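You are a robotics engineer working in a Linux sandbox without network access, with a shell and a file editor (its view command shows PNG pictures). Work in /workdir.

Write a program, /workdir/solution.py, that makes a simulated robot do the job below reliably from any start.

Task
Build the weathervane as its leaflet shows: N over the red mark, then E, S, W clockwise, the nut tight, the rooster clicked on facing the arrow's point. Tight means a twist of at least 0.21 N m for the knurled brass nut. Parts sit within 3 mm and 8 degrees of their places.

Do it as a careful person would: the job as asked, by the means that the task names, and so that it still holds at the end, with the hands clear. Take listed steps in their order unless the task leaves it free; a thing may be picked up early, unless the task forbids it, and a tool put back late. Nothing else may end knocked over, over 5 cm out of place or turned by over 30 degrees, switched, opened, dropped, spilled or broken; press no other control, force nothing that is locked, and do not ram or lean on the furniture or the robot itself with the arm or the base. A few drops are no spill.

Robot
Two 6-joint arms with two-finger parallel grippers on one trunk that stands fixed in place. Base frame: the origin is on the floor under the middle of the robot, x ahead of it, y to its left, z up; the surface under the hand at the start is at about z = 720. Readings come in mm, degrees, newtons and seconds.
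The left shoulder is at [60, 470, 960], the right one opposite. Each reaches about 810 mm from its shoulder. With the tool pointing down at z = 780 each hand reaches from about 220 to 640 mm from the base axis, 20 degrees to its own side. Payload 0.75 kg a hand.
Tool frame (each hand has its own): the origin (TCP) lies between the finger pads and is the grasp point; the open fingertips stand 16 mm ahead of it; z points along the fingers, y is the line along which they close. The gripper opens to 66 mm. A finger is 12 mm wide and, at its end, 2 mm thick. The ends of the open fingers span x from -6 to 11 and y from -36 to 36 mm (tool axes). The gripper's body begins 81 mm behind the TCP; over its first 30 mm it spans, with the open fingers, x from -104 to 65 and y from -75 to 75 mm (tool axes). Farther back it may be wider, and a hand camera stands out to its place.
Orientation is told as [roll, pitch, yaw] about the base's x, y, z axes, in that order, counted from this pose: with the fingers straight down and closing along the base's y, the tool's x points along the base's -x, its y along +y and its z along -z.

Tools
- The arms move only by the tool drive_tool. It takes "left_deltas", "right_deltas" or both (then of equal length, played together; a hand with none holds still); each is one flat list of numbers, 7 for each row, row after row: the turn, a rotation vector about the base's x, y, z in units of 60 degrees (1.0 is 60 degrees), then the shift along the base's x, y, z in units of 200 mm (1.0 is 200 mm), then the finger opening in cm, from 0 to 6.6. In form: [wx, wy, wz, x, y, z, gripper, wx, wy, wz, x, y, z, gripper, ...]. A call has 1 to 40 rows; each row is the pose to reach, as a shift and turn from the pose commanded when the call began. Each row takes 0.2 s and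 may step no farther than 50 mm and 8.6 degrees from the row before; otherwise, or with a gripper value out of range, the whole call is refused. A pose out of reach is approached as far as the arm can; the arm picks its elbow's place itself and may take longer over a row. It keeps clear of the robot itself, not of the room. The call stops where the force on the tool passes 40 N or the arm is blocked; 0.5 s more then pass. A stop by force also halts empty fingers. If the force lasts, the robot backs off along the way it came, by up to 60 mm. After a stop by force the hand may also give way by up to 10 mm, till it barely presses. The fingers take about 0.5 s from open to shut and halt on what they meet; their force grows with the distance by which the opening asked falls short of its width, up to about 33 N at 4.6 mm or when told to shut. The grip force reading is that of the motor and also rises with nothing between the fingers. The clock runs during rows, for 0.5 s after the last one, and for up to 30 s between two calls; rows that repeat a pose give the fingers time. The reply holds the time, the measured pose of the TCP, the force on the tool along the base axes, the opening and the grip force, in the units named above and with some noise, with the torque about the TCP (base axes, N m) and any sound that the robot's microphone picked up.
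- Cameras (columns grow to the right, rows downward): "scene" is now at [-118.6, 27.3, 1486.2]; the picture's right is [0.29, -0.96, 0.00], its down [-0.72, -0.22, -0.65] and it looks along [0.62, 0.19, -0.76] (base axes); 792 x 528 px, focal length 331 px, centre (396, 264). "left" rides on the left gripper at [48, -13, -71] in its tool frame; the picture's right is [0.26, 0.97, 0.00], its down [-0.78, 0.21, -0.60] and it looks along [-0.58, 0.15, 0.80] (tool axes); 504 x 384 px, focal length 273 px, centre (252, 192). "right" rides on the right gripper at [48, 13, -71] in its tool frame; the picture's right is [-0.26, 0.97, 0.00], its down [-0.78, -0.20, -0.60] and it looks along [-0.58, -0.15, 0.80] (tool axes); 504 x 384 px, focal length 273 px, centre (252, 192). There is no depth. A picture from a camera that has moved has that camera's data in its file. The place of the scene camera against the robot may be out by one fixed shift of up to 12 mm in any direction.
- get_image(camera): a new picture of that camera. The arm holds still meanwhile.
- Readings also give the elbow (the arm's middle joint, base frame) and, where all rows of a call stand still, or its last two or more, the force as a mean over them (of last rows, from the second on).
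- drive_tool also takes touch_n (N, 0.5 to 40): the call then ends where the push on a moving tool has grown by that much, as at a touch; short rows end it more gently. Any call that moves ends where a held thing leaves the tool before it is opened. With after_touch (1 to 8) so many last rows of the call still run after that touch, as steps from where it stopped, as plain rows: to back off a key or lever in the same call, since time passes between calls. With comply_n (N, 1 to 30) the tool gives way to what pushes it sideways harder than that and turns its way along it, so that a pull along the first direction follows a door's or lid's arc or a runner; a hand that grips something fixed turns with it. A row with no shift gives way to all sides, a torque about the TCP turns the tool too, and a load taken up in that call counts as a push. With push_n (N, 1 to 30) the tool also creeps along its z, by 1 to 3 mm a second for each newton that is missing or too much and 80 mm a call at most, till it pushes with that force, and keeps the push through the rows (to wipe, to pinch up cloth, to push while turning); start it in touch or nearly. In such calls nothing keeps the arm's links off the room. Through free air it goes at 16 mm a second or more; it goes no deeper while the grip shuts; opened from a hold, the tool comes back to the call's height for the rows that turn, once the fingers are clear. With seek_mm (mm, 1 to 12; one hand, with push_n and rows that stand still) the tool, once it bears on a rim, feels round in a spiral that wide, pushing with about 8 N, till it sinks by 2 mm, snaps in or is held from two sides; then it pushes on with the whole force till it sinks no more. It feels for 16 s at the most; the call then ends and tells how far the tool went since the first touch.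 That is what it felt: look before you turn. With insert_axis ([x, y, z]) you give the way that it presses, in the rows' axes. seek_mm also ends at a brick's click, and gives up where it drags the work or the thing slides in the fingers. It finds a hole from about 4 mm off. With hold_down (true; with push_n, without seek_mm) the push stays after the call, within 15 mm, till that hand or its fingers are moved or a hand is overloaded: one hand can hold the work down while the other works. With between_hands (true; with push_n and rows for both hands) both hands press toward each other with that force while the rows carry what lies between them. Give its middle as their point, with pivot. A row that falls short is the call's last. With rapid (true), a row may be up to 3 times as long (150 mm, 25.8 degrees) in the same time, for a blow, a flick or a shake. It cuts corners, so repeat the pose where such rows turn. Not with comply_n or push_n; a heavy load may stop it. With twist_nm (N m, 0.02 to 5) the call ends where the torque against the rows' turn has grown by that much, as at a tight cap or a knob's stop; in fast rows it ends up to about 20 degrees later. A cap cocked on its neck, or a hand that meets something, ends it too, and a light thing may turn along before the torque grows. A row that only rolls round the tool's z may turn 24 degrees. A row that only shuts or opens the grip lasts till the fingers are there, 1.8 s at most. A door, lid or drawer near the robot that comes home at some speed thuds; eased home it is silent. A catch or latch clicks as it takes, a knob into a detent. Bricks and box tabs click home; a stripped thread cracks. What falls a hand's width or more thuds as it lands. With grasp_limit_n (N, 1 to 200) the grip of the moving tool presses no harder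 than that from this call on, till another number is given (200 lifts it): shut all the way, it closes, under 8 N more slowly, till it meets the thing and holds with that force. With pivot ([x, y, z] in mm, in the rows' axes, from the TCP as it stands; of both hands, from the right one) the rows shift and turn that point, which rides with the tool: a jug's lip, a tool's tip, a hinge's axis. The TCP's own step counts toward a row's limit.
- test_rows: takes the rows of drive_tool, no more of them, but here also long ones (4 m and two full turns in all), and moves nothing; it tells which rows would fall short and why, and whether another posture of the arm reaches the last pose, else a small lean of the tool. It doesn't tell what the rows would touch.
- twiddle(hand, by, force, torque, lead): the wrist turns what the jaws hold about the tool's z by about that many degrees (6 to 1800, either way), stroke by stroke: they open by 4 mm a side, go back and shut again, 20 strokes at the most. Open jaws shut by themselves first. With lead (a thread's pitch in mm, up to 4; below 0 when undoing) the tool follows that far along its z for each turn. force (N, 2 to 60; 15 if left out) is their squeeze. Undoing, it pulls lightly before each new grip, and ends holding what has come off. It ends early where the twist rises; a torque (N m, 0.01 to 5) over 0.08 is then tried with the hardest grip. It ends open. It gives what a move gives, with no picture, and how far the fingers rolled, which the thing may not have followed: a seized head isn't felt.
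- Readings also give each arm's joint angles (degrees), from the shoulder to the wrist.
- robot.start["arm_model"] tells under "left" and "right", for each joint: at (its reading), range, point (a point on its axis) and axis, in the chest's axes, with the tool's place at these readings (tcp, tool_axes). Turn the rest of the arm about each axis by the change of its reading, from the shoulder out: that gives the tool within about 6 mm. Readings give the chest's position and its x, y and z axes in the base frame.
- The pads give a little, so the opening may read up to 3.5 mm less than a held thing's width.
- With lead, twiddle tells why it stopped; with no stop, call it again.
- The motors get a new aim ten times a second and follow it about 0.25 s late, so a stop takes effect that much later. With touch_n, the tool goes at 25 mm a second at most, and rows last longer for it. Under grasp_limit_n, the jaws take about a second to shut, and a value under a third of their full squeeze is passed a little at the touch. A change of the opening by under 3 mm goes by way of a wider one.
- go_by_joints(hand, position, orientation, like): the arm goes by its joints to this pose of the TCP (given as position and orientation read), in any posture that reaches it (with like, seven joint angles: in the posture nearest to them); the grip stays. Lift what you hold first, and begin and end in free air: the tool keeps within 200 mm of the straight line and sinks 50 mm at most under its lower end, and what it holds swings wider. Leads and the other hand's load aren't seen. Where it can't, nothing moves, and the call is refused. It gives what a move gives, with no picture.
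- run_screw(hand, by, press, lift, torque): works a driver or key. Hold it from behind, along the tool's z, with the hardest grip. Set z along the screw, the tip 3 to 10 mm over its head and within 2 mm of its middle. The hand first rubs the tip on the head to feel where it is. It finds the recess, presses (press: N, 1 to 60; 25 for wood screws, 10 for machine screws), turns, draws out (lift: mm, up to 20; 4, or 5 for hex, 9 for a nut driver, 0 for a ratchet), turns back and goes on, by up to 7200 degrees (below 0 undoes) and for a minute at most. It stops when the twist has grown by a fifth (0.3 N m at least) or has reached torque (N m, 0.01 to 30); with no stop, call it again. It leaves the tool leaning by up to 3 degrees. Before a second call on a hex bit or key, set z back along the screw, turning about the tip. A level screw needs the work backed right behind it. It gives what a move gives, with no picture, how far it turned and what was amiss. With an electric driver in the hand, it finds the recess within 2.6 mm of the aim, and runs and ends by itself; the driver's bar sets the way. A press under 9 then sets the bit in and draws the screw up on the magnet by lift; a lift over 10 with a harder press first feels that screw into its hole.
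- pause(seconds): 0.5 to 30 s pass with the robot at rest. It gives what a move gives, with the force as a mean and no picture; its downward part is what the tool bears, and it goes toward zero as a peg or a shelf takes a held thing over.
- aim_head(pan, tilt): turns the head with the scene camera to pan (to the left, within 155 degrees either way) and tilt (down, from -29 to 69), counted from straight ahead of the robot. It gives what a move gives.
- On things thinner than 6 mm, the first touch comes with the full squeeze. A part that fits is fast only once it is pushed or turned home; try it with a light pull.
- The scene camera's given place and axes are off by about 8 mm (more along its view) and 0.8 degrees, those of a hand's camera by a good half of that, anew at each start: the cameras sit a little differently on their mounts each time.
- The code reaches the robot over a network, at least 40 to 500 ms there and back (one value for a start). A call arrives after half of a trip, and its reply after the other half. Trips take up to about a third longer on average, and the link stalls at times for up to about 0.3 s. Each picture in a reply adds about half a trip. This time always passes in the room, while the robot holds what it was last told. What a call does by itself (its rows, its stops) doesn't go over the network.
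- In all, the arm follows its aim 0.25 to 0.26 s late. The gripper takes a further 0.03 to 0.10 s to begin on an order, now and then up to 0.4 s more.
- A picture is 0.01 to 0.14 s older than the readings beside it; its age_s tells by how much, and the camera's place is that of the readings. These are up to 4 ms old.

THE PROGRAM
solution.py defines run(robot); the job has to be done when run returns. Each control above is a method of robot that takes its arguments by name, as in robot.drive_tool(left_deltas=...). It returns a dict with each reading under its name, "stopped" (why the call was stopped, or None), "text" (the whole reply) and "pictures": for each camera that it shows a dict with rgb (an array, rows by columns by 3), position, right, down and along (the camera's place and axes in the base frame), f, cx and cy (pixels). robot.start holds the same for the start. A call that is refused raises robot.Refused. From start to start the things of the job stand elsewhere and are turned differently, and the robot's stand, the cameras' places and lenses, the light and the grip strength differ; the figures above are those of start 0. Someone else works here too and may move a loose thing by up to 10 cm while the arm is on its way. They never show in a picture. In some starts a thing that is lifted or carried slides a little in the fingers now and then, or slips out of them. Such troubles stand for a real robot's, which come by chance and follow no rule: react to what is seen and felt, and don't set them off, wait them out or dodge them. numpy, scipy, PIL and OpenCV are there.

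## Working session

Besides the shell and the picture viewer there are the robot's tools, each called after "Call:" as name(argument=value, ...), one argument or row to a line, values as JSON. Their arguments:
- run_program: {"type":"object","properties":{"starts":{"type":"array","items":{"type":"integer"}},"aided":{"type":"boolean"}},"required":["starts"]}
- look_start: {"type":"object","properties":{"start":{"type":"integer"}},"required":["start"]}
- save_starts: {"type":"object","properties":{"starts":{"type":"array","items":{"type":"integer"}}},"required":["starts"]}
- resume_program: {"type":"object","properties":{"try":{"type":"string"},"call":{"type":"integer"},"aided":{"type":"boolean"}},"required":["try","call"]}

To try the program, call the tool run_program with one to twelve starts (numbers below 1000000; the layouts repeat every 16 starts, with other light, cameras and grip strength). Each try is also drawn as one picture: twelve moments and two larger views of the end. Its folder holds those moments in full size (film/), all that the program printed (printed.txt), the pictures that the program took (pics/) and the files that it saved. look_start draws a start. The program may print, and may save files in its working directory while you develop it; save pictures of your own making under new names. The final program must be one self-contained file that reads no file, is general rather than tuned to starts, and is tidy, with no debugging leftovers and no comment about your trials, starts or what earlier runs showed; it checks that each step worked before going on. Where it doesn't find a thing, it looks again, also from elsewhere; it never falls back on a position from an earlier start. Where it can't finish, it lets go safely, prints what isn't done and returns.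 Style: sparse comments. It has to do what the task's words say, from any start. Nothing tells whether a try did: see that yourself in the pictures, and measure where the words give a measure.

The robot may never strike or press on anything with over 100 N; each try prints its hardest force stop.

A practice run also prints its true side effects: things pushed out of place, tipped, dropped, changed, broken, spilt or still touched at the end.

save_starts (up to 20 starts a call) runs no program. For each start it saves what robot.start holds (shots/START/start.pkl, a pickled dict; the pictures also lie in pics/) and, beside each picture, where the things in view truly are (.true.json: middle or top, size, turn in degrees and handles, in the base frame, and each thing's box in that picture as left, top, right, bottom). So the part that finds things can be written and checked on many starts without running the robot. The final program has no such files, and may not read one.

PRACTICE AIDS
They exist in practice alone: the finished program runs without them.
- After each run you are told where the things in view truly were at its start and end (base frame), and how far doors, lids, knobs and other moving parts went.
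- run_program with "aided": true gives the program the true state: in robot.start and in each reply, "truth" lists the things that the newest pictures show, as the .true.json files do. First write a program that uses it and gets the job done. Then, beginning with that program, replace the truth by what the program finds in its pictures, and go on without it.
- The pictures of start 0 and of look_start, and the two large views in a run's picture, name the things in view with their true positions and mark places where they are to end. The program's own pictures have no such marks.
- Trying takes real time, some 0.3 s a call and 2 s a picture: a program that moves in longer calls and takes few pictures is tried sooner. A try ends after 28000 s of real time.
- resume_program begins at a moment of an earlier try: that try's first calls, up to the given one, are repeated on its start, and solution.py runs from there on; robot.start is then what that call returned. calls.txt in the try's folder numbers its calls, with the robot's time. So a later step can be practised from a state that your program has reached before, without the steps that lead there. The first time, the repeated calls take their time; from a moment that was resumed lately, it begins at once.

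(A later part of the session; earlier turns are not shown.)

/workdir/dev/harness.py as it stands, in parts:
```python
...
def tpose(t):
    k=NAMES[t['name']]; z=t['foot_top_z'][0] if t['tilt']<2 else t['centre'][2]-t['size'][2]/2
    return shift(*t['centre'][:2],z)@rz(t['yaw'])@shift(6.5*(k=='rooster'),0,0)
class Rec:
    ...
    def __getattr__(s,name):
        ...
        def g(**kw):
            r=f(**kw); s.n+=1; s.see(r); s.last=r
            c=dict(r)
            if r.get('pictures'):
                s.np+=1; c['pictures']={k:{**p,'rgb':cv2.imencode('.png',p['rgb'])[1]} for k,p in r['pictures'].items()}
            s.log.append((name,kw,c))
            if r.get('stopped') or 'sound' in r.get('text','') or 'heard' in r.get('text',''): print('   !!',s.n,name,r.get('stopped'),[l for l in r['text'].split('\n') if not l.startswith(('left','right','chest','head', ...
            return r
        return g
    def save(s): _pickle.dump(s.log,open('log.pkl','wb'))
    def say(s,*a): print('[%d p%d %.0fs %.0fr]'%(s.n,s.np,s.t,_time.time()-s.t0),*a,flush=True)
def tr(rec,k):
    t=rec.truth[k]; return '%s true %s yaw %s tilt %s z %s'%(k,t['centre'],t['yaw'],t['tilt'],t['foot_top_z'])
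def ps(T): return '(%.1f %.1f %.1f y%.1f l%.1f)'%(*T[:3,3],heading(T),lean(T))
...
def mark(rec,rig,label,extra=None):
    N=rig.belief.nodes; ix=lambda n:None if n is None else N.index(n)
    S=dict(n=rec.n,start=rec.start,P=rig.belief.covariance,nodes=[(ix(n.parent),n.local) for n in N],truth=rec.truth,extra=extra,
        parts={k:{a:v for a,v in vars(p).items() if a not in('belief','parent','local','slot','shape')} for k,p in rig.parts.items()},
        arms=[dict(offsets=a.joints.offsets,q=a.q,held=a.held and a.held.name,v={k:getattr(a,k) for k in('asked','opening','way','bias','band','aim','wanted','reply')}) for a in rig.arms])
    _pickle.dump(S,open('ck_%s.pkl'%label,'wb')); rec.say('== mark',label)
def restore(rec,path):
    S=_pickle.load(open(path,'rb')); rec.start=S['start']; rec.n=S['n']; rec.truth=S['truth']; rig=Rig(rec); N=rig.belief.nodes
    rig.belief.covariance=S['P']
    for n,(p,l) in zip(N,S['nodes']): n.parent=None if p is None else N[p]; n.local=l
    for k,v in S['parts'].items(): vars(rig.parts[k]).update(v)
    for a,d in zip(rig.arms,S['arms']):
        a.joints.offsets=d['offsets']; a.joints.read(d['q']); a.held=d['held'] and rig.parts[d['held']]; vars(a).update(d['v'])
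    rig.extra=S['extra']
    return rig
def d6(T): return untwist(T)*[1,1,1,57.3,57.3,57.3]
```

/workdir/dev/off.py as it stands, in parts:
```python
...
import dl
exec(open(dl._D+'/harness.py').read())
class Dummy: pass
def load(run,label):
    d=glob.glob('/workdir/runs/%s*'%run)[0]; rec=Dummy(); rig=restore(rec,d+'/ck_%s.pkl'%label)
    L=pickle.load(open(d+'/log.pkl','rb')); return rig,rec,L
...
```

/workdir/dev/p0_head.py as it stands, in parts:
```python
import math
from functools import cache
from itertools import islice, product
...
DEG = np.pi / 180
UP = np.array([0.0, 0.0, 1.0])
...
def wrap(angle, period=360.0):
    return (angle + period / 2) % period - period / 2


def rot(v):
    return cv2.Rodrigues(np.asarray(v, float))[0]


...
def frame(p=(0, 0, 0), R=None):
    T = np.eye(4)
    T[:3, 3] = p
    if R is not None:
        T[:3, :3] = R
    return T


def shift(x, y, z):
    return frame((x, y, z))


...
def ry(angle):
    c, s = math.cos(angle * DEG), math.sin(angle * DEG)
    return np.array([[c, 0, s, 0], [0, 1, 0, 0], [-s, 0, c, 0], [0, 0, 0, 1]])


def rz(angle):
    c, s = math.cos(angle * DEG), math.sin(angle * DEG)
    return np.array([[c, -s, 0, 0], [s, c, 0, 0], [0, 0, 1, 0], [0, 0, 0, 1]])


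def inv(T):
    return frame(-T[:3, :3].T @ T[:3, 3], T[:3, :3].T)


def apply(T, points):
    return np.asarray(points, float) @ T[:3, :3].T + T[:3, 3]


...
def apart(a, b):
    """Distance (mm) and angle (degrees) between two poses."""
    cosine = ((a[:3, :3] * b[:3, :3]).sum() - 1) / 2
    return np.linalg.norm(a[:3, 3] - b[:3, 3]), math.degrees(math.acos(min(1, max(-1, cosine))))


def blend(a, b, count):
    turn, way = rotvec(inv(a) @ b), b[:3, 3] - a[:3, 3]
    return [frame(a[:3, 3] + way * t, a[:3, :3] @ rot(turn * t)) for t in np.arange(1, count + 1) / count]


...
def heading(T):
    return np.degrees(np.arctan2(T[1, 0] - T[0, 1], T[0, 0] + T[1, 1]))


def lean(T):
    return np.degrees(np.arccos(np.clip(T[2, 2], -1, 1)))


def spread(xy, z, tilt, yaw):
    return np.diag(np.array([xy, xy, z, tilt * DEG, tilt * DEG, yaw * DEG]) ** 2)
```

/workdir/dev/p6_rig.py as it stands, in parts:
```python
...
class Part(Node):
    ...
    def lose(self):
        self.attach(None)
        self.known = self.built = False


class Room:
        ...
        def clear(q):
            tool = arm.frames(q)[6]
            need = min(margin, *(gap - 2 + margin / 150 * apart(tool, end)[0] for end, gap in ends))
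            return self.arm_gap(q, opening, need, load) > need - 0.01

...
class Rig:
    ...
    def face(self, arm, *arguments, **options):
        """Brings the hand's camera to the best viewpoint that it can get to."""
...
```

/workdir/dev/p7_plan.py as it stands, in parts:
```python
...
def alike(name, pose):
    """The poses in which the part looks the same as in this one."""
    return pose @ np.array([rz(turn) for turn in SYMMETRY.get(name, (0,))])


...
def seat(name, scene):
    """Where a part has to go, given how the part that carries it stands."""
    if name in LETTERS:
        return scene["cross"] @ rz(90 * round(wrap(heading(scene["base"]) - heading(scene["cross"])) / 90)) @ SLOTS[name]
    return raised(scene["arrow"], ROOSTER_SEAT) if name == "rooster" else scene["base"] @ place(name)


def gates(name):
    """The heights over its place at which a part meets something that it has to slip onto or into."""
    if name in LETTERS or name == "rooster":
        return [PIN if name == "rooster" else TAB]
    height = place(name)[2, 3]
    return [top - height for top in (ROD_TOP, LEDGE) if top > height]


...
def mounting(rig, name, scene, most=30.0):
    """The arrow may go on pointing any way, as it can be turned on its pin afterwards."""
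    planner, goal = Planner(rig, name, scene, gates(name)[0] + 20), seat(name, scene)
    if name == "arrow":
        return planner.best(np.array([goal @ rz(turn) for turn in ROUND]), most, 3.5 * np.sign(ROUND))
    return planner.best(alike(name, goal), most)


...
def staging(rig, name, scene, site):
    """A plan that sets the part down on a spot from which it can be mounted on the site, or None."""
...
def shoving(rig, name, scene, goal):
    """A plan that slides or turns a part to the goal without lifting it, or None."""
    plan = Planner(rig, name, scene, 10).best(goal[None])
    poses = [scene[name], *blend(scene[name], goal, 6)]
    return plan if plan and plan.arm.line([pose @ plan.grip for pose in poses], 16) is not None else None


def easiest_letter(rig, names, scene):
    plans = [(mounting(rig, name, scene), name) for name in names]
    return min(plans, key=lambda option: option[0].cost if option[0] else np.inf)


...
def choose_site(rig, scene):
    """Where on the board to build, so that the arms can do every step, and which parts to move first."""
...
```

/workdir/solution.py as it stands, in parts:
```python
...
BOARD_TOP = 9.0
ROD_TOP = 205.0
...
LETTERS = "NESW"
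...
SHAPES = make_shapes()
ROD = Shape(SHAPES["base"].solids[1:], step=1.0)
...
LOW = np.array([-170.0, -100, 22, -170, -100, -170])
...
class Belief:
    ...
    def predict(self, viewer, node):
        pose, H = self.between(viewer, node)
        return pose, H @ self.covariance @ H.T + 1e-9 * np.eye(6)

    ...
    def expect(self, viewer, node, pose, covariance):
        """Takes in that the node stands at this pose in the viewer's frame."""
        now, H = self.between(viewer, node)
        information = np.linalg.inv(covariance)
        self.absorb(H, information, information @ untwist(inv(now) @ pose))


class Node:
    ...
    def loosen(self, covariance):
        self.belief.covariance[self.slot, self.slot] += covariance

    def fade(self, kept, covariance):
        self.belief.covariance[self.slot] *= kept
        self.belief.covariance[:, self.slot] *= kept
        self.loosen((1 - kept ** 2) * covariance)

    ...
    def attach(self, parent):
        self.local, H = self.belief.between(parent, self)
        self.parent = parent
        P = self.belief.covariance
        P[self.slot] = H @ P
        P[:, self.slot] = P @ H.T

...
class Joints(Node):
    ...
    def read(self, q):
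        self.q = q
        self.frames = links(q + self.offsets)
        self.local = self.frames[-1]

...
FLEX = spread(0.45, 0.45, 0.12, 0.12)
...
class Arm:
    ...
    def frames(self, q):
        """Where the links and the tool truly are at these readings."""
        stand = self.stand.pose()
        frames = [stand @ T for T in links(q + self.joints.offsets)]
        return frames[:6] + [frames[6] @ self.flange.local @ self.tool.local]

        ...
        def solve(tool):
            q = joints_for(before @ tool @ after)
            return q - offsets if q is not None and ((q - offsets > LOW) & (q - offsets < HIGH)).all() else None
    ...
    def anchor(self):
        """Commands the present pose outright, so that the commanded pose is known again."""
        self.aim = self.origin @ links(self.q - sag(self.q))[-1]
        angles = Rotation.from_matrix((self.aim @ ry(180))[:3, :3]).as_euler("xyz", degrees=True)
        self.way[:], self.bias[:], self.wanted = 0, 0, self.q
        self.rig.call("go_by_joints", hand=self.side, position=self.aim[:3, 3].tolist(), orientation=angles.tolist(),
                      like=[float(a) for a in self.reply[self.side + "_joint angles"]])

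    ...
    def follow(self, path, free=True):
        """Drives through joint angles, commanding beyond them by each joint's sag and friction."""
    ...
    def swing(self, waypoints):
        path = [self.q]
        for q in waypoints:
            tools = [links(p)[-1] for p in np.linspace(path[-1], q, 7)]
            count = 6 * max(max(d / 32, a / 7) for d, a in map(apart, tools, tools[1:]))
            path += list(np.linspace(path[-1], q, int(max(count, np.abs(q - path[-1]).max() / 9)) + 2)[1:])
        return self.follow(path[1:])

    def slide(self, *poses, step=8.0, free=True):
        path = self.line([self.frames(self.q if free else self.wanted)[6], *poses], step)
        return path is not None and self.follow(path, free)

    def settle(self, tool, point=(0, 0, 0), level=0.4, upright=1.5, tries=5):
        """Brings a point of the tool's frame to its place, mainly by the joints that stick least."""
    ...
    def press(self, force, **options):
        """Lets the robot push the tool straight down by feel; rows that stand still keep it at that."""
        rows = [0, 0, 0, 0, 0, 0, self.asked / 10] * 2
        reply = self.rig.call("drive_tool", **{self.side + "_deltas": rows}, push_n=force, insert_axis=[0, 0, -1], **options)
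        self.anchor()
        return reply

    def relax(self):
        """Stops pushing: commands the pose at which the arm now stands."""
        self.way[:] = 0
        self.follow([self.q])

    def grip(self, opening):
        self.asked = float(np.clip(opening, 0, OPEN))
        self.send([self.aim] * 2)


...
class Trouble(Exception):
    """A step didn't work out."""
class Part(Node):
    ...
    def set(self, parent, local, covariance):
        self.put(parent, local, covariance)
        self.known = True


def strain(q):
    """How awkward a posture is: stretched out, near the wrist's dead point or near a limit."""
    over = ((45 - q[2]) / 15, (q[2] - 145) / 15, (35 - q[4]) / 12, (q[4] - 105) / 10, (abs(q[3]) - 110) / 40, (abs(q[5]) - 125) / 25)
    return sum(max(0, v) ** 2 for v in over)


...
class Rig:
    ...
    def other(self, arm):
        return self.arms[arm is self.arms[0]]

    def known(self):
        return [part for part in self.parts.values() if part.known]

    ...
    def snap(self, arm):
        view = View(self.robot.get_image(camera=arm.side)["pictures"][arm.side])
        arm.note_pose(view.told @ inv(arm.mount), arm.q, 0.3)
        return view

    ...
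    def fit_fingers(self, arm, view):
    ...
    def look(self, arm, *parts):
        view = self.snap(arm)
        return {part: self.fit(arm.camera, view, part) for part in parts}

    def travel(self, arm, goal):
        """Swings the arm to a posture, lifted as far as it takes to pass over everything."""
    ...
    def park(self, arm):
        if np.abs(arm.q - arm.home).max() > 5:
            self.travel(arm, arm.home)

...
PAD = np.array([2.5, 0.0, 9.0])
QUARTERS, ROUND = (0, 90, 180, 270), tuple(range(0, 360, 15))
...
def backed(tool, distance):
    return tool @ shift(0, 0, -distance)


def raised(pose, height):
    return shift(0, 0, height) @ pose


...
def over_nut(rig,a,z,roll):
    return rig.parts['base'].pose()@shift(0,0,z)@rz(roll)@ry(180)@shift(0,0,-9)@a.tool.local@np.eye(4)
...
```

```bash
cd /workdir/dev; cat > p9_job.py <<'E'


# ---------------------------------------------------------------- the job

TIGHT, STROKE = 0.30, 140.0
JOLT = spread(0.7, 0.7, 1.0, 1.0)
UNDER = np.array([(0, 0, 3), (0, 0, 0), (0, 0, -5), (0, 0, -12)])


class Builder:
    def __init__(self, robot):
        self.rig = Rig(robot)
        self.parts, self.finder = self.rig.parts, Finder(self.rig)
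        self.base, self.tight = self.parts["base"], False

    def host(self, name):
        return self.parts["cross" if name in LETTERS else "arrow" if name == "rooster" else "base"]

    def confirm(self, arm, *parts):
        """Looks at the parts, and gives up those that don't stand where they should."""
        view = self.rig.snap(arm)
        for part in parts:
            fit = self.rig.fit(arm.camera, view, part)
            if fit and fit.score < SURE:
                part.lose()
                raise Trouble("the %s isn't where it was" % part.name)

    def take(self, part, plan):
        rig, arm = self.rig, plan.arm

        def tool(back):
            return backed(part.pose() @ plan.grip, back)

        rig.park(rig.other(arm))
        arm.asked = plan.opening
        rig.travel(arm, arm.solve(tool(45)))
        self.confirm(arm, part)
        arm.slide(tool(14))
        arm.settle(tool(14), PAD, 1.2, 2.5, 3)
        arm.slide(tool(0), step=5)
        arm.settle(tool(0), PAD, 0.8, 0.9, 4)
        if apart(arm.tool.pose(), tool(0))[0] < 3.5:
            arm.grip(0)
        if not -3.5 < arm.opening - plan.width < 2.5:
            self.back_off(arm, plan.opening)
            part.lose()
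            raise Trouble("the fingers didn't get the %s" % part.name)
        part.attach(arm.tool)
        part.loosen(spread(1, 0.7, 2, 3))
        arm.held, arm.gripped = part, arm.opening

    def back_off(self, arm, opening):
        arm.grip(opening)
        tool = arm.tool.pose()
        if not arm.slide(backed(tool, 45), step=12):
            arm.slide(raised(tool, 30), step=12)

    def let_go(self, plan, parent):
        arm, part = plan.arm, plan.arm.held
        arm.relax()
        part.attach(parent)
        arm.held = None
        part.loosen(spread(0.8, 1.5, 1.2, 3))
        self.back_off(arm, plan.opening)

    def shove(self, part, goal):
        """Slides or turns a part without lifting it, with a new grip wherever the arm runs out of room."""
        for _ in range(4):
            scene = self.rig.scene()
            distance, angle = apart(scene[part.name], goal)
            if distance < 9 and angle < 4:
                return
            plans = (shoving(self.rig, part.name, scene, pose) for pose in blend(scene[part.name], goal, 4)[::-1])
            plan = next(filter(None, plans), None)
            if plan is None:
                raise Trouble("no grip to move the %s with" % part.name)
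            arm, aim, parent = plan.arm, plan.goal, part.parent
            self.take(part, plan)
            before, ease = part.pose(), 8 if part is self.base else 0
            for _ in range(4):
                arm.slide(*(raised(pose, ease) @ inv(part.local) for pose in blend(before, aim, 6)), step=12, free=False)
                miss, turn = (plan.goal - part.pose())[:2, 3], wrap(heading(plan.goal) - heading(part.pose()))
                if np.hypot(*miss) < 5 and abs(turn) < 2:
                    break
                before, aim = aim, shift(*0.8 * miss, 0) @ aim @ rz(0.8 * turn)
            self.let_go(plan, parent)
            if part is self.base:
                part.loosen(spread(2, 0, 0, 0))
                self.finder.stand_on_board(part)
            self.confirm(arm, part)

    def watch(self, worker, part, host, target, way):
        """Brings the other hand's camera to look across the direction that is known least."""
        pose, covariance = self.rig.belief.predict(host, part)
        doubt = (host.pose() @ pose)[:3, :2] @ np.linalg.eigh(covariance[:2, :2])[1][:, 1]
        observer = self.rig.other(worker)
        there = self.rig.face(observer, target + UNDER, (170, 220, 280, 350), lambda s: 4 * (s @ doubt) ** 2 + 3 * s[:, 2] ** 2,
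                              but=[host, part], others=[None, *way])
        return [observer, worker] if there else [worker]

    def compare(self, arms, part, host):
        """Measures the part against its host from each hand; tells whether both showed as expected."""
        best = {part: 0, host: 0}
        for arm in arms:
            view = self.rig.snap(arm)
            for thing, shape in [(host, None), (part, None)] + [(host, ROD)] * (host is self.base):
                fit = self.rig.fit(arm.camera, view, thing, shape=shape)
                best[thing] = max(best[thing], fit.score if fit else 0)
        return best[part] > SURE, best[host] > SURE

    def line_up(self, arm, watchers, host, goal):
        """Holds the part at the goal (in the host's frame), looking and correcting until both agree."""
        part = arm.held
        for k in range(5):
            before = inv(host.pose()) @ part.pose()
            part.loosen(0.1 * JOLT)
            seen = self.compare(watchers, part, host)
            for thing, fine in zip((part, host), seen):
                thing.loosen(0 if fine else spread(3, 3 * (thing is part), 5 * (thing is part), 5))
            change = np.linalg.norm((inv(host.pose()) @ part.pose() - before)[:2, 3])
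            if k and all(seen) and change < 0.7:
                return
            arm.slide(host.pose() @ raised(goal, 2) @ inv(part.local), step=5)
            arm.settle(host.pose() @ goal @ inv(part.local), part.local[:3, 3], 0.7, 4, 4)
        if not all(seen):
            raise Trouble("the %s can't be lined up" % part.name)

    def thread(self, arm, host, goal, heights):
        """Lowers the held part through each gate to the goal; tells whether it got there."""
        part = arm.held

        def at(height):
            return host.pose() @ raised(goal, height) @ inv(part.local)

        def over():
            return (inv(host.pose()) @ part.pose() - goal)[2, 3]

        for gate in heights:
            if over() > gate - 3:
                arm.slide(at(gate + 4), step=4, free=False)
                arm.settle(at(gate + 3.5), part.local[:3, 3], 0.4, 3, 3)
                arm.slide(at(gate - 7), step=2, free=False)
            if over() > gate - 3:
                arm.press(4, seek_mm=3)
            if over() > gate - 3:
                return False
        for depth in (3, 7):
            arm.slide(at(-depth), step=6 if over() > 15 else 2, free=False)
            if over() < 1.5:
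                return True
        return over() < 3

    def insert(self, plan, host, heights):
        """Carries the held part over its seat, threads it on and lets go."""
        rig, arm, part = self.rig, plan.arm, plan.arm.held
        goal = inv(host.pose()) @ plan.goal

        def at(height):
            return host.pose() @ raised(goal, height) @ inv(part.local)

        rig.travel(arm, arm.solve(at(heights[0] + 20)))
        part.loosen(JOLT)
        self.compare([arm], part, host)
        way = [q for q in arm.solve([at(h) for h in np.linspace(0, heights[0], 3)]) if q[0] > LOW[0]]
        watchers = self.watch(arm, part, host, apply(plan.goal, (0, 0, heights[0])), way)
        for _ in range(4):
            self.line_up(arm, watchers, host, raised(goal, heights[0] + 8))
            rig.heard = ""
            if self.thread(arm, host, goal, heights) and (part.name != "rooster" or self.click(arm)):
                self.let_go(plan, host)
                return self.compare(watchers, part, host)
            arm.slide(raised(arm.tool.pose(), (at(heights[0] + 12) - arm.tool.pose())[2, 3]), step=4)
            part.loosen(4 * JOLT)
            host.loosen(spread(1, 0.1, 0.1, 2))
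        raise Trouble("the %s doesn't go on" % part.name)

    def click(self, arm):
        for force in (6, 12, 18):
            if not self.rig.heard:
                arm.press(force)
        return bool(self.rig.heard)

    def set_down(self, plan):
        arm, part = plan.arm, plan.arm.held
        self.rig.travel(arm, arm.solve(raised(plan.goal, 30) @ inv(part.local)))
        part.loosen(JOLT)
        self.rig.look(arm, self.parts["board"], part)
        arm.slide(raised(plan.goal, 8) @ inv(part.local), step=5)
        arm.settle(raised(plan.goal, 6) @ inv(part.local), part.local[:3, 3], 2, 3, 2)
        arm.slide(raised(plan.goal, -3) @ inv(part.local), step=2, free=False)
        self.let_go(plan, None)
        self.confirm(arm, part)

    def lift(self, part, plan):
        """Takes a part and raises it clear of whatever it stands on or in."""
        x, y, z = (inv(self.base.pose()) @ part.pose())[:3, 3]
        self.take(part, plan)
        plan.arm.slide(raised(plan.arm.tool.pose(), max(30, ROD_TOP + 20 - z) if np.hypot(x, y) < 10 else 30), step=6)
        self.rig.look(plan.arm, part)

    def relay(self, name, site):
        plan = staging(self.rig, name, self.rig.scene(), site)
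        if plan is None:
            raise Trouble("no way to bring the %s within reach" % name)
        self.lift(self.parts[name], plan)
        self.set_down(plan)

    def offset(self, name):
        """How far a part is from its seat: sideways and up (mm), and in its turn (degrees)."""
        scene = self.rig.scene()
        goals = alike(name, seat(name, scene))
        x, y, z = (inv(goals[0]) @ scene[name])[:3, 3]
        free = name == "arrow" or SYMMETRY.get(name) is ROUND
        return np.hypot(x, y), z, lean(scene[name]) if free else min(apart(goal, scene[name])[1] for goal in goals)

    def seated(self, name):
        aside, over, turn = self.offset(name)
        return aside < 3 and -3 < over < 2.5 + (NUT_LOOSE - STACK["nut"]) * (name == "nut") and turn < 7

    def mount(self, name):
        part, host = self.parts[name], self.host(name)
        if not self.seated(name):
            plan = mounting(self.rig, name, self.rig.scene())
            if plan is None:
                self.relay(name, self.base.pose())
                plan = mounting(self.rig, name, self.rig.scene())
            if plan is None:
                raise Trouble("no grip brings the %s to its place" % name)
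            rest = (NUT_LOOSE - STACK["nut"]) * (name == "nut")
            plan.goal = raised(plan.goal, rest)
            self.lift(part, plan)
            if not self.insert(plan, host, [gate - rest for gate in gates(name)])[0]:
                part.lose()
            if not part.known or not self.seated(name):
                raise Trouble("the %s doesn't sit right" % name)
        part.attach(host)
        part.built = True

    def mount_letter(self):
        names = [name for name in LETTERS if not self.parts[name].built]
        self.mount(easiest_letter(self.rig, names, self.rig.scene())[1])

    def tighten(self):
        """Turns the nut down in strokes of the wrist, with the tool upright over the rod."""
        rig, base, nut = self.rig, self.base, self.parts["nut"]

        def height():
            return (inv(base.pose()) @ nut.pose())[2, 3]

        def posture(arm, over):
            q = arm.solve([over_nut(base.pose(), height() + over, turn) for turn in ROUND])
            return q[np.nan_to_num(np.abs(q[:, 5] + STROKE), nan=999).argmin()]

        arm = min(rig.arms, key=lambda arm: strain(posture(arm, 35)))
        rig.park(rig.other(arm))
        arm.asked = 42
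        rig.travel(arm, posture(arm, 35))
        self.compare([arm], nut, base)
        watchers = self.watch(arm, nut, base, apply(nut.pose(), (0, 0, 7)), [posture(arm, 0)])
        arm.slide(arm.frames(posture(arm, 14))[6], step=5)
        self.compare(watchers, nut, base)
        for _ in range(10):
            arm.settle(arm.frames(posture(arm, 0))[6], (0, 0, PAD[2]), 0.5, 1, 5)
            arm.grip(0)
            if not 24 < arm.opening < 30:
                self.back_off(arm, 42)
                nut.lose()
                raise Trouble("the fingers didn't get the nut")
            turned = self.stroke(arm)
            arm.relax()
            arm.grip(42)
            if self.tight:
                break
            nut.local = raised(nut.local, -turned / 160)
            nut.loosen(spread(0.1, 0.5, 0.3, 10))
            arm.swing([np.r_[arm.q[:5], -STROKE]])
        arm.slide(raised(arm.tool.pose(), 30))
        nut.loosen(spread(0.3, 2, 1, 10))
        self.compare(watchers, nut, base)

    def stroke(self, arm):
        start = arm.q[5]
        path = [np.r_[arm.q[:5], roll] for roll in np.arange(start + 7, STROKE, 7)]
        self.tight = not arm.follow(path, free=False, twist_nm=TIGHT)
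        return arm.q[5] - start

    def prepare(self):
        """Slides the base to where the arms can work on it, after moving what would be in the way."""
        site, relays = choose_site(self.rig, self.rig.scene())
        for name in relays:
            self.attempt(self.relay, name, site)
        self.attempt(self.shove, self.base, site)

    def point_arrow(self):
        self.shove(self.parts["arrow"], seat("arrow", self.rig.scene()))

    def attempt(self, step, *arguments):
        for _ in range(4):
            try:
                self.finder.find_missing()
                return step(*arguments)
            except Trouble as trouble:
                last = trouble
                self.recover(trouble)
        raise last

    def recover(self, trouble):
        print("Trouble:", trouble)
        raise trouble

    def steps(self):
        yield self.finder.survey
        yield self.prepare
        for name in STACK:
            yield partial(self.attempt, self.mount, name)
        yield partial(self.attempt, self.tighten)
        for _ in LETTERS:
            yield partial(self.attempt, self.mount_letter)
        yield partial(self.attempt, self.mount, "arrow")
        yield partial(self.attempt, self.point_arrow)
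        yield partial(self.attempt, self.mount, "rooster")
E
sed -i 's/from functools import cache/from functools import cache, partial/' p0_head.py
cat > p8_find.py <<'E'


# ---------------------------------------------------------------- finding the parts

SURE = 0.42
TOUR = (((0, 70), 0, 55, 300), ((0, 70), 40, 40, 240), ((-180, 100), 0, 70, 290), ((-150, -90), -40, 80, 270),
        ((0, 70), -50, 65, 230), ((140, 30), 0, 50, 330))


class Shot:
    """A hand's picture with the arms' postures at the time."""

    def __init__(self, rig, arm):
        self.arm, self.view = arm, rig.snap(arm)
        self.postures = [(other.q, other.opening) for other in rig.arms]


class Finder:
    def __init__(self, rig):
        self.rig, self.parts, self.shots = rig, rig.parts, []
        self.board, self.base = rig.parts["board"], rig.parts["base"]

    def stand_on_board(self, part):
        local = inv(self.board.pose()) @ part.pose()
        self.rig.belief.expect(self.board, part, shift(*local[:2, 3], BOARD_TOP) @ rz(heading(local)), spread(50, 0.2, 0.1, 50))

    def visit(self, arm, target, bearing, dip, distance):
        """Takes a picture of a point from a direction that is counted from the arm's own."""
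        x, y, _ = target - arm.origin[:3, 3]
        wanted = apply(rz(math.degrees(math.atan2(y, x)) + bearing * arm.sign) @ ry(dip), (1, 0, 0))
        if self.rig.face(arm, target[None], (distance, distance + 70), lambda sights: 12 * (1 - sights @ wanted), but=self.parts.values()):
            self.shots.append(Shot(self.rig, arm))
            return self.shots[-1].view

    def survey(self):
        rig = self.rig
        for arm in rig.arms:
            arm.anchor()
            arm.swing([arm.home])
        self.find_board()
        rig.searching = True
        for arm in rig.arms:
            for k, ((x, y), *direction) in enumerate(TOUR):
                view = self.visit(arm, apply(self.board.pose(), (x * arm.sign, y, 30)), *direction)
                if view:
                    rig.fit(arm.camera, view, self.board)
                    rig.fit(arm.camera, view, self.base)
                    if k:
                        rig.fit_fingers(arm, view)
            rig.park(arm)
        self.find_all()
        rig.searching = False

    def replay(self, shots):
        """Yields the shots, each time with the arms set as they stood then."""
        now = [(arm.q, arm.opening) for arm in self.rig.arms]
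        for shot in [*shots, None]:
            for arm, (q, opening) in zip(self.rig.arms, shot.postures if shot else now):
                arm.joints.read(q)
                arm.tool.fade(0.0, FLEX)
                arm.tool.local, arm.opening = np.eye(4), opening
            if shot:
                yield shot

    def find_missing(self):
        pass
E
cat > m.py <<'E'


def true_pose(rec,k):
    t=rec.truth[k]; T=tpose(t)
    if t['tilt']>=2 and k!='board':
        B=tpose(rec.truth['board']); p=(inv(B)@T)[:2,3]; over=np.abs(p)-(270,140); n=np.zeros(3); i=over.argmax(); n[i]=np.sign(p[i]); n=B[:3,:3]@n
        R=rot(np.cross(UP,n)*t['tilt']*DEG)@T[:3,:3]; T=frame(np.array(t['centre'])-R@SHAPES[k].middle,R)
    return T
def t_board(self):
    rec=self.rig.robot; rec.get_image(camera='scene')
    for k in ('board','base'): self.parts[k].set(None,shift(4,-5,0)@true_pose(rec,k),spread(8,.3,.2,2))
def t_all(self):
    rec=self.rig.robot; mark(rec,self.rig,'toured',[(s.arm.side,s.postures) for s in self.shots])
    for k,t in rec.truth.items():
        if k not in ('board','base'): self.parts[k].set(None,true_pose(rec,k),spread(3,.3,.2,1.5) if t['tilt']<2 else spread(3,2,4,5))
    S={}
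    for s in self.replay(self.shots):
        for p in self.rig.known():
            if p.name not in ('board','base'):
                f=self.rig.fit(s.arm.camera,s.view,p)
                if f: S.setdefault(p.name,[]).append(int(100*f.score))
    self.shots=[]; rec.say(S)
def t_missing(self):
    rec=self.rig.robot
    for p in self.parts.values():
        if not p.known: rec.say('MISSING',p.name)
def run(robot):
    import os
    rec=Rec(robot); st=int(os.getcwd().split('start')[-1]); instrument(rec)
    if TRUTH: Finder.find_board,Finder.find_all,Finder.find_missing=t_board,t_all,t_missing
    try:
        b=Builder(rec); first=0
        if RESUME: first=restore_job(rec,b,RESUME)
        for k,step in enumerate(b.steps()):
            if first<=k<=LAST:
                step(); mark_job(rec,b,k+1)
        for a in b.rig.arms: b.rig.park(a)
    except Exception: _tb.print_exc(limit=-4,file=__import__('sys').stdout)
    finally: rec.save()
E
python3 - <<'E'
s=open('harness.py').read()
s=s.replace("def restore(rec,path):\n    S=_pickle.load(open(path,'rb')); rec.start=S['start']; rec.n=S['n']; rec.truth=S['truth']; rig=Rig(rec); N=rig.belief.nodes","def restore(rec,path,rig=None):\n    S=_pickle.load(open(path,'rb')); rec.start=S['start']; rec.n=S['n']; rec.truth=S['truth']; rig=rig or Rig(rec); N=rig.belief.nodes")
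s=s.replace("held=a.held and a.held.name,v={k:getattr(a,k) for k in('asked',","held=a.held and a.held.name,v={k:getattr(a,k) for k in('mount','gripped','asked',")
s=s.replace("rec.say('== mark',label)","rec.say('== mark',label) if not label.isdigit() else None")
s=s.replace("""        if r.get('stopped') or 'sound' in r.get('text','') or 'heard' in r.get('text',''): print('   !!',s.n,name,r.get('stopped'),[l for l in r['text'].split('\\n') if not l.startswith(('left','right','chest','head','t:'))])""","""        if r.get('stopped') or 'heard' in r.get('text',''): s.say('!!',name,[l[:110] for l in r['text'].split('\\n') if not l.startswith(('left','right','chest','head ','t:'))])""")
s=s.replace("def say(s,*a): print('[%d p%d %.0fs %.0fr]'%(s.n,s.np,s.t,_time.time()-s.t0),*a,flush=True)","""def say(s,*a,loud=False):
        line='[%d %.0fs %.0fr] '%(s.n,s.t,_time.time()-s.t0)+' '.join(map(str,a))
        with open('trace.txt','a') as f: f.write(line+'\\n')
        if loud: print(line,flush=True)""")
s+='''def mark_job(rec,b,k): mark(rec,b.rig,str(k),dict(k=k,tight=b.tight)); rec.say('== step',k,'cpu %.0f'%_time.process_time())
def restore_job(rec,b,path):
    restore(rec,path,b.rig); b.tight=b.rig.extra['tight']; return b.rig.extra['k']
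def ds(p): return 'NONE' if not p else '%s%d w%.0f x%.0f(%.1f)'%(p.arm.side[0].upper(),round(180-lean(p.grip)),p.width,apply(p.grip,PAD)[0],p.cost)
def trel(rec,k,host='base'):
    if k not in rec.truth or host not in rec.truth: return '-'
    T=inv(tpose(rec.truth[host]))@tpose(rec.truth[k]); return 'T(%.0f %.0f %.0f y%.0f l%d)'%(*T[:3,3],heading(T),rec.truth[k]['tilt'])
def instrument(rec):
    fits=[]
    def wrap_(cls,name,after,before=None):
        f=getattr(cls,name)
        def g(self,*a,**k):
            x=before and before(self,*a,**k); r=f(self,*a,**k); after(self,r,x,*a,**k); return r
        setattr(cls,name,g)
    def scores():
        t=' '.join(fits); fits.clear(); return t
    def on_fit(self,r,x,cam,view,part,*a,**k):
        fits.append('%s.%s:%s'%('LR'[cam is self.arms[1].camera],'rod' if k.get('shape') else part.name[:3],'-' if r is None else int(100*r.score))); del fits[:-14]
    wrap_(Rig,'fit',on_fit)
    rel=lambda p,h:ps(inv(h.pose())@p.pose())
    wrap_(Builder,'take',lambda s,r,x,part,plan:rec.say('took',part.name,ds(plan),'open',plan.arm.opening,scores(),'err',d6(inv(plan.grip)@inv(part.local))[:3]),lambda s,*a:fits.clear())
    wrap_(Builder,'lift',lambda s,r,x,part,plan:rec.say(' lifted',scores(),'in hand',d6(plan.grip@part.local),plan.arm.opening))
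    wrap_(Builder,'compare',lambda s,r,x,arms,part,host:rec.say('  see',x,scores(),rel(part,host),trel(rec,part.name,host.name)),lambda s,arms,part,host:rel(part,host))
    wrap_(Builder,'thread',lambda s,r,x,arm,host,goal,h:rec.say(' thread',r,d6(inv(host.pose()@goal)@arm.held.pose()),arm.reply[arm.side+'_force'],trel(rec,arm.held.name,host.name)))
    wrap_(Builder,'set_down',lambda s,r,x,plan:rec.say(' set down',scores(),ps(x.pose()),tr(rec,x.name)),lambda s,plan:plan.arm.held)
    wrap_(Builder,'shove',lambda s,r,x,part,goal:rec.say('shoved',scores(),ps(part.pose()),'goal',ps(goal),tr(rec,part.name),loud=True))
    wrap_(Builder,'mount',lambda s,r,x,name:rec.say('mounted',name,np.array(s.offset(name)),trel(rec,name),loud=True))
    wrap_(Builder,'stroke',lambda s,r,x,arm:rec.say(' stroke %.0f'%r,arm.q,arm.opening,arm.reply[arm.side+'_moment'],s.tight,trel(rec,'nut'),tr(rec,'base')))
    wrap_(Arm,'press',lambda s,r,x,*a,**k:rec.say('  pressed',a,k,'moved',(s.tool.pose()-x)[:3,3]),lambda s,*a,**k:s.tool.pose())
'''
open('harness.py','w').write(s)
E
cat > mk.sh <<'E'
#!/bin/bash
# usage: mk.sh "TRUTH=1;RESUME='';LAST=99" [extra files]
cd /workdir/dev; C="$1"; shift; (cat p[0-9]_*.py harness.py m.py "$@"; echo "TRUTH=0;RESUME='';LAST=99"; echo "$C") > ../solution.py; python3 -m py_compile ../solution.py && rm -rf ../__pycache__
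E
./mk.sh "TRUTH=1"; grep -n "def say" -A4 harness.py; grep -n "heard" harness.py | cut -c1-200
```

```text
29:    def say(s,*a,loud=False):
30-        line='[%d %.0fs %.0fr] '%(s.n,s.t,_time.time()-s.t0)+' '.join(map(str,a))
31-        with open('trace.txt','a') as f: f.write(line+'\n')
32-        if loud: print(line,flush=True)
33-def tr(rec,k):
25:            if r.get('stopped') or 'heard' in r.get('text',''): s.say('!!',name,[l[:110] for l in r['text'].split('\n') if not l.startswith(('left','right','chest','head ','t:'))])
```

```bash
cd /workdir/dev; ./mk.sh "TRUTH=1;LAST=0"
```

```text
(no output)
```

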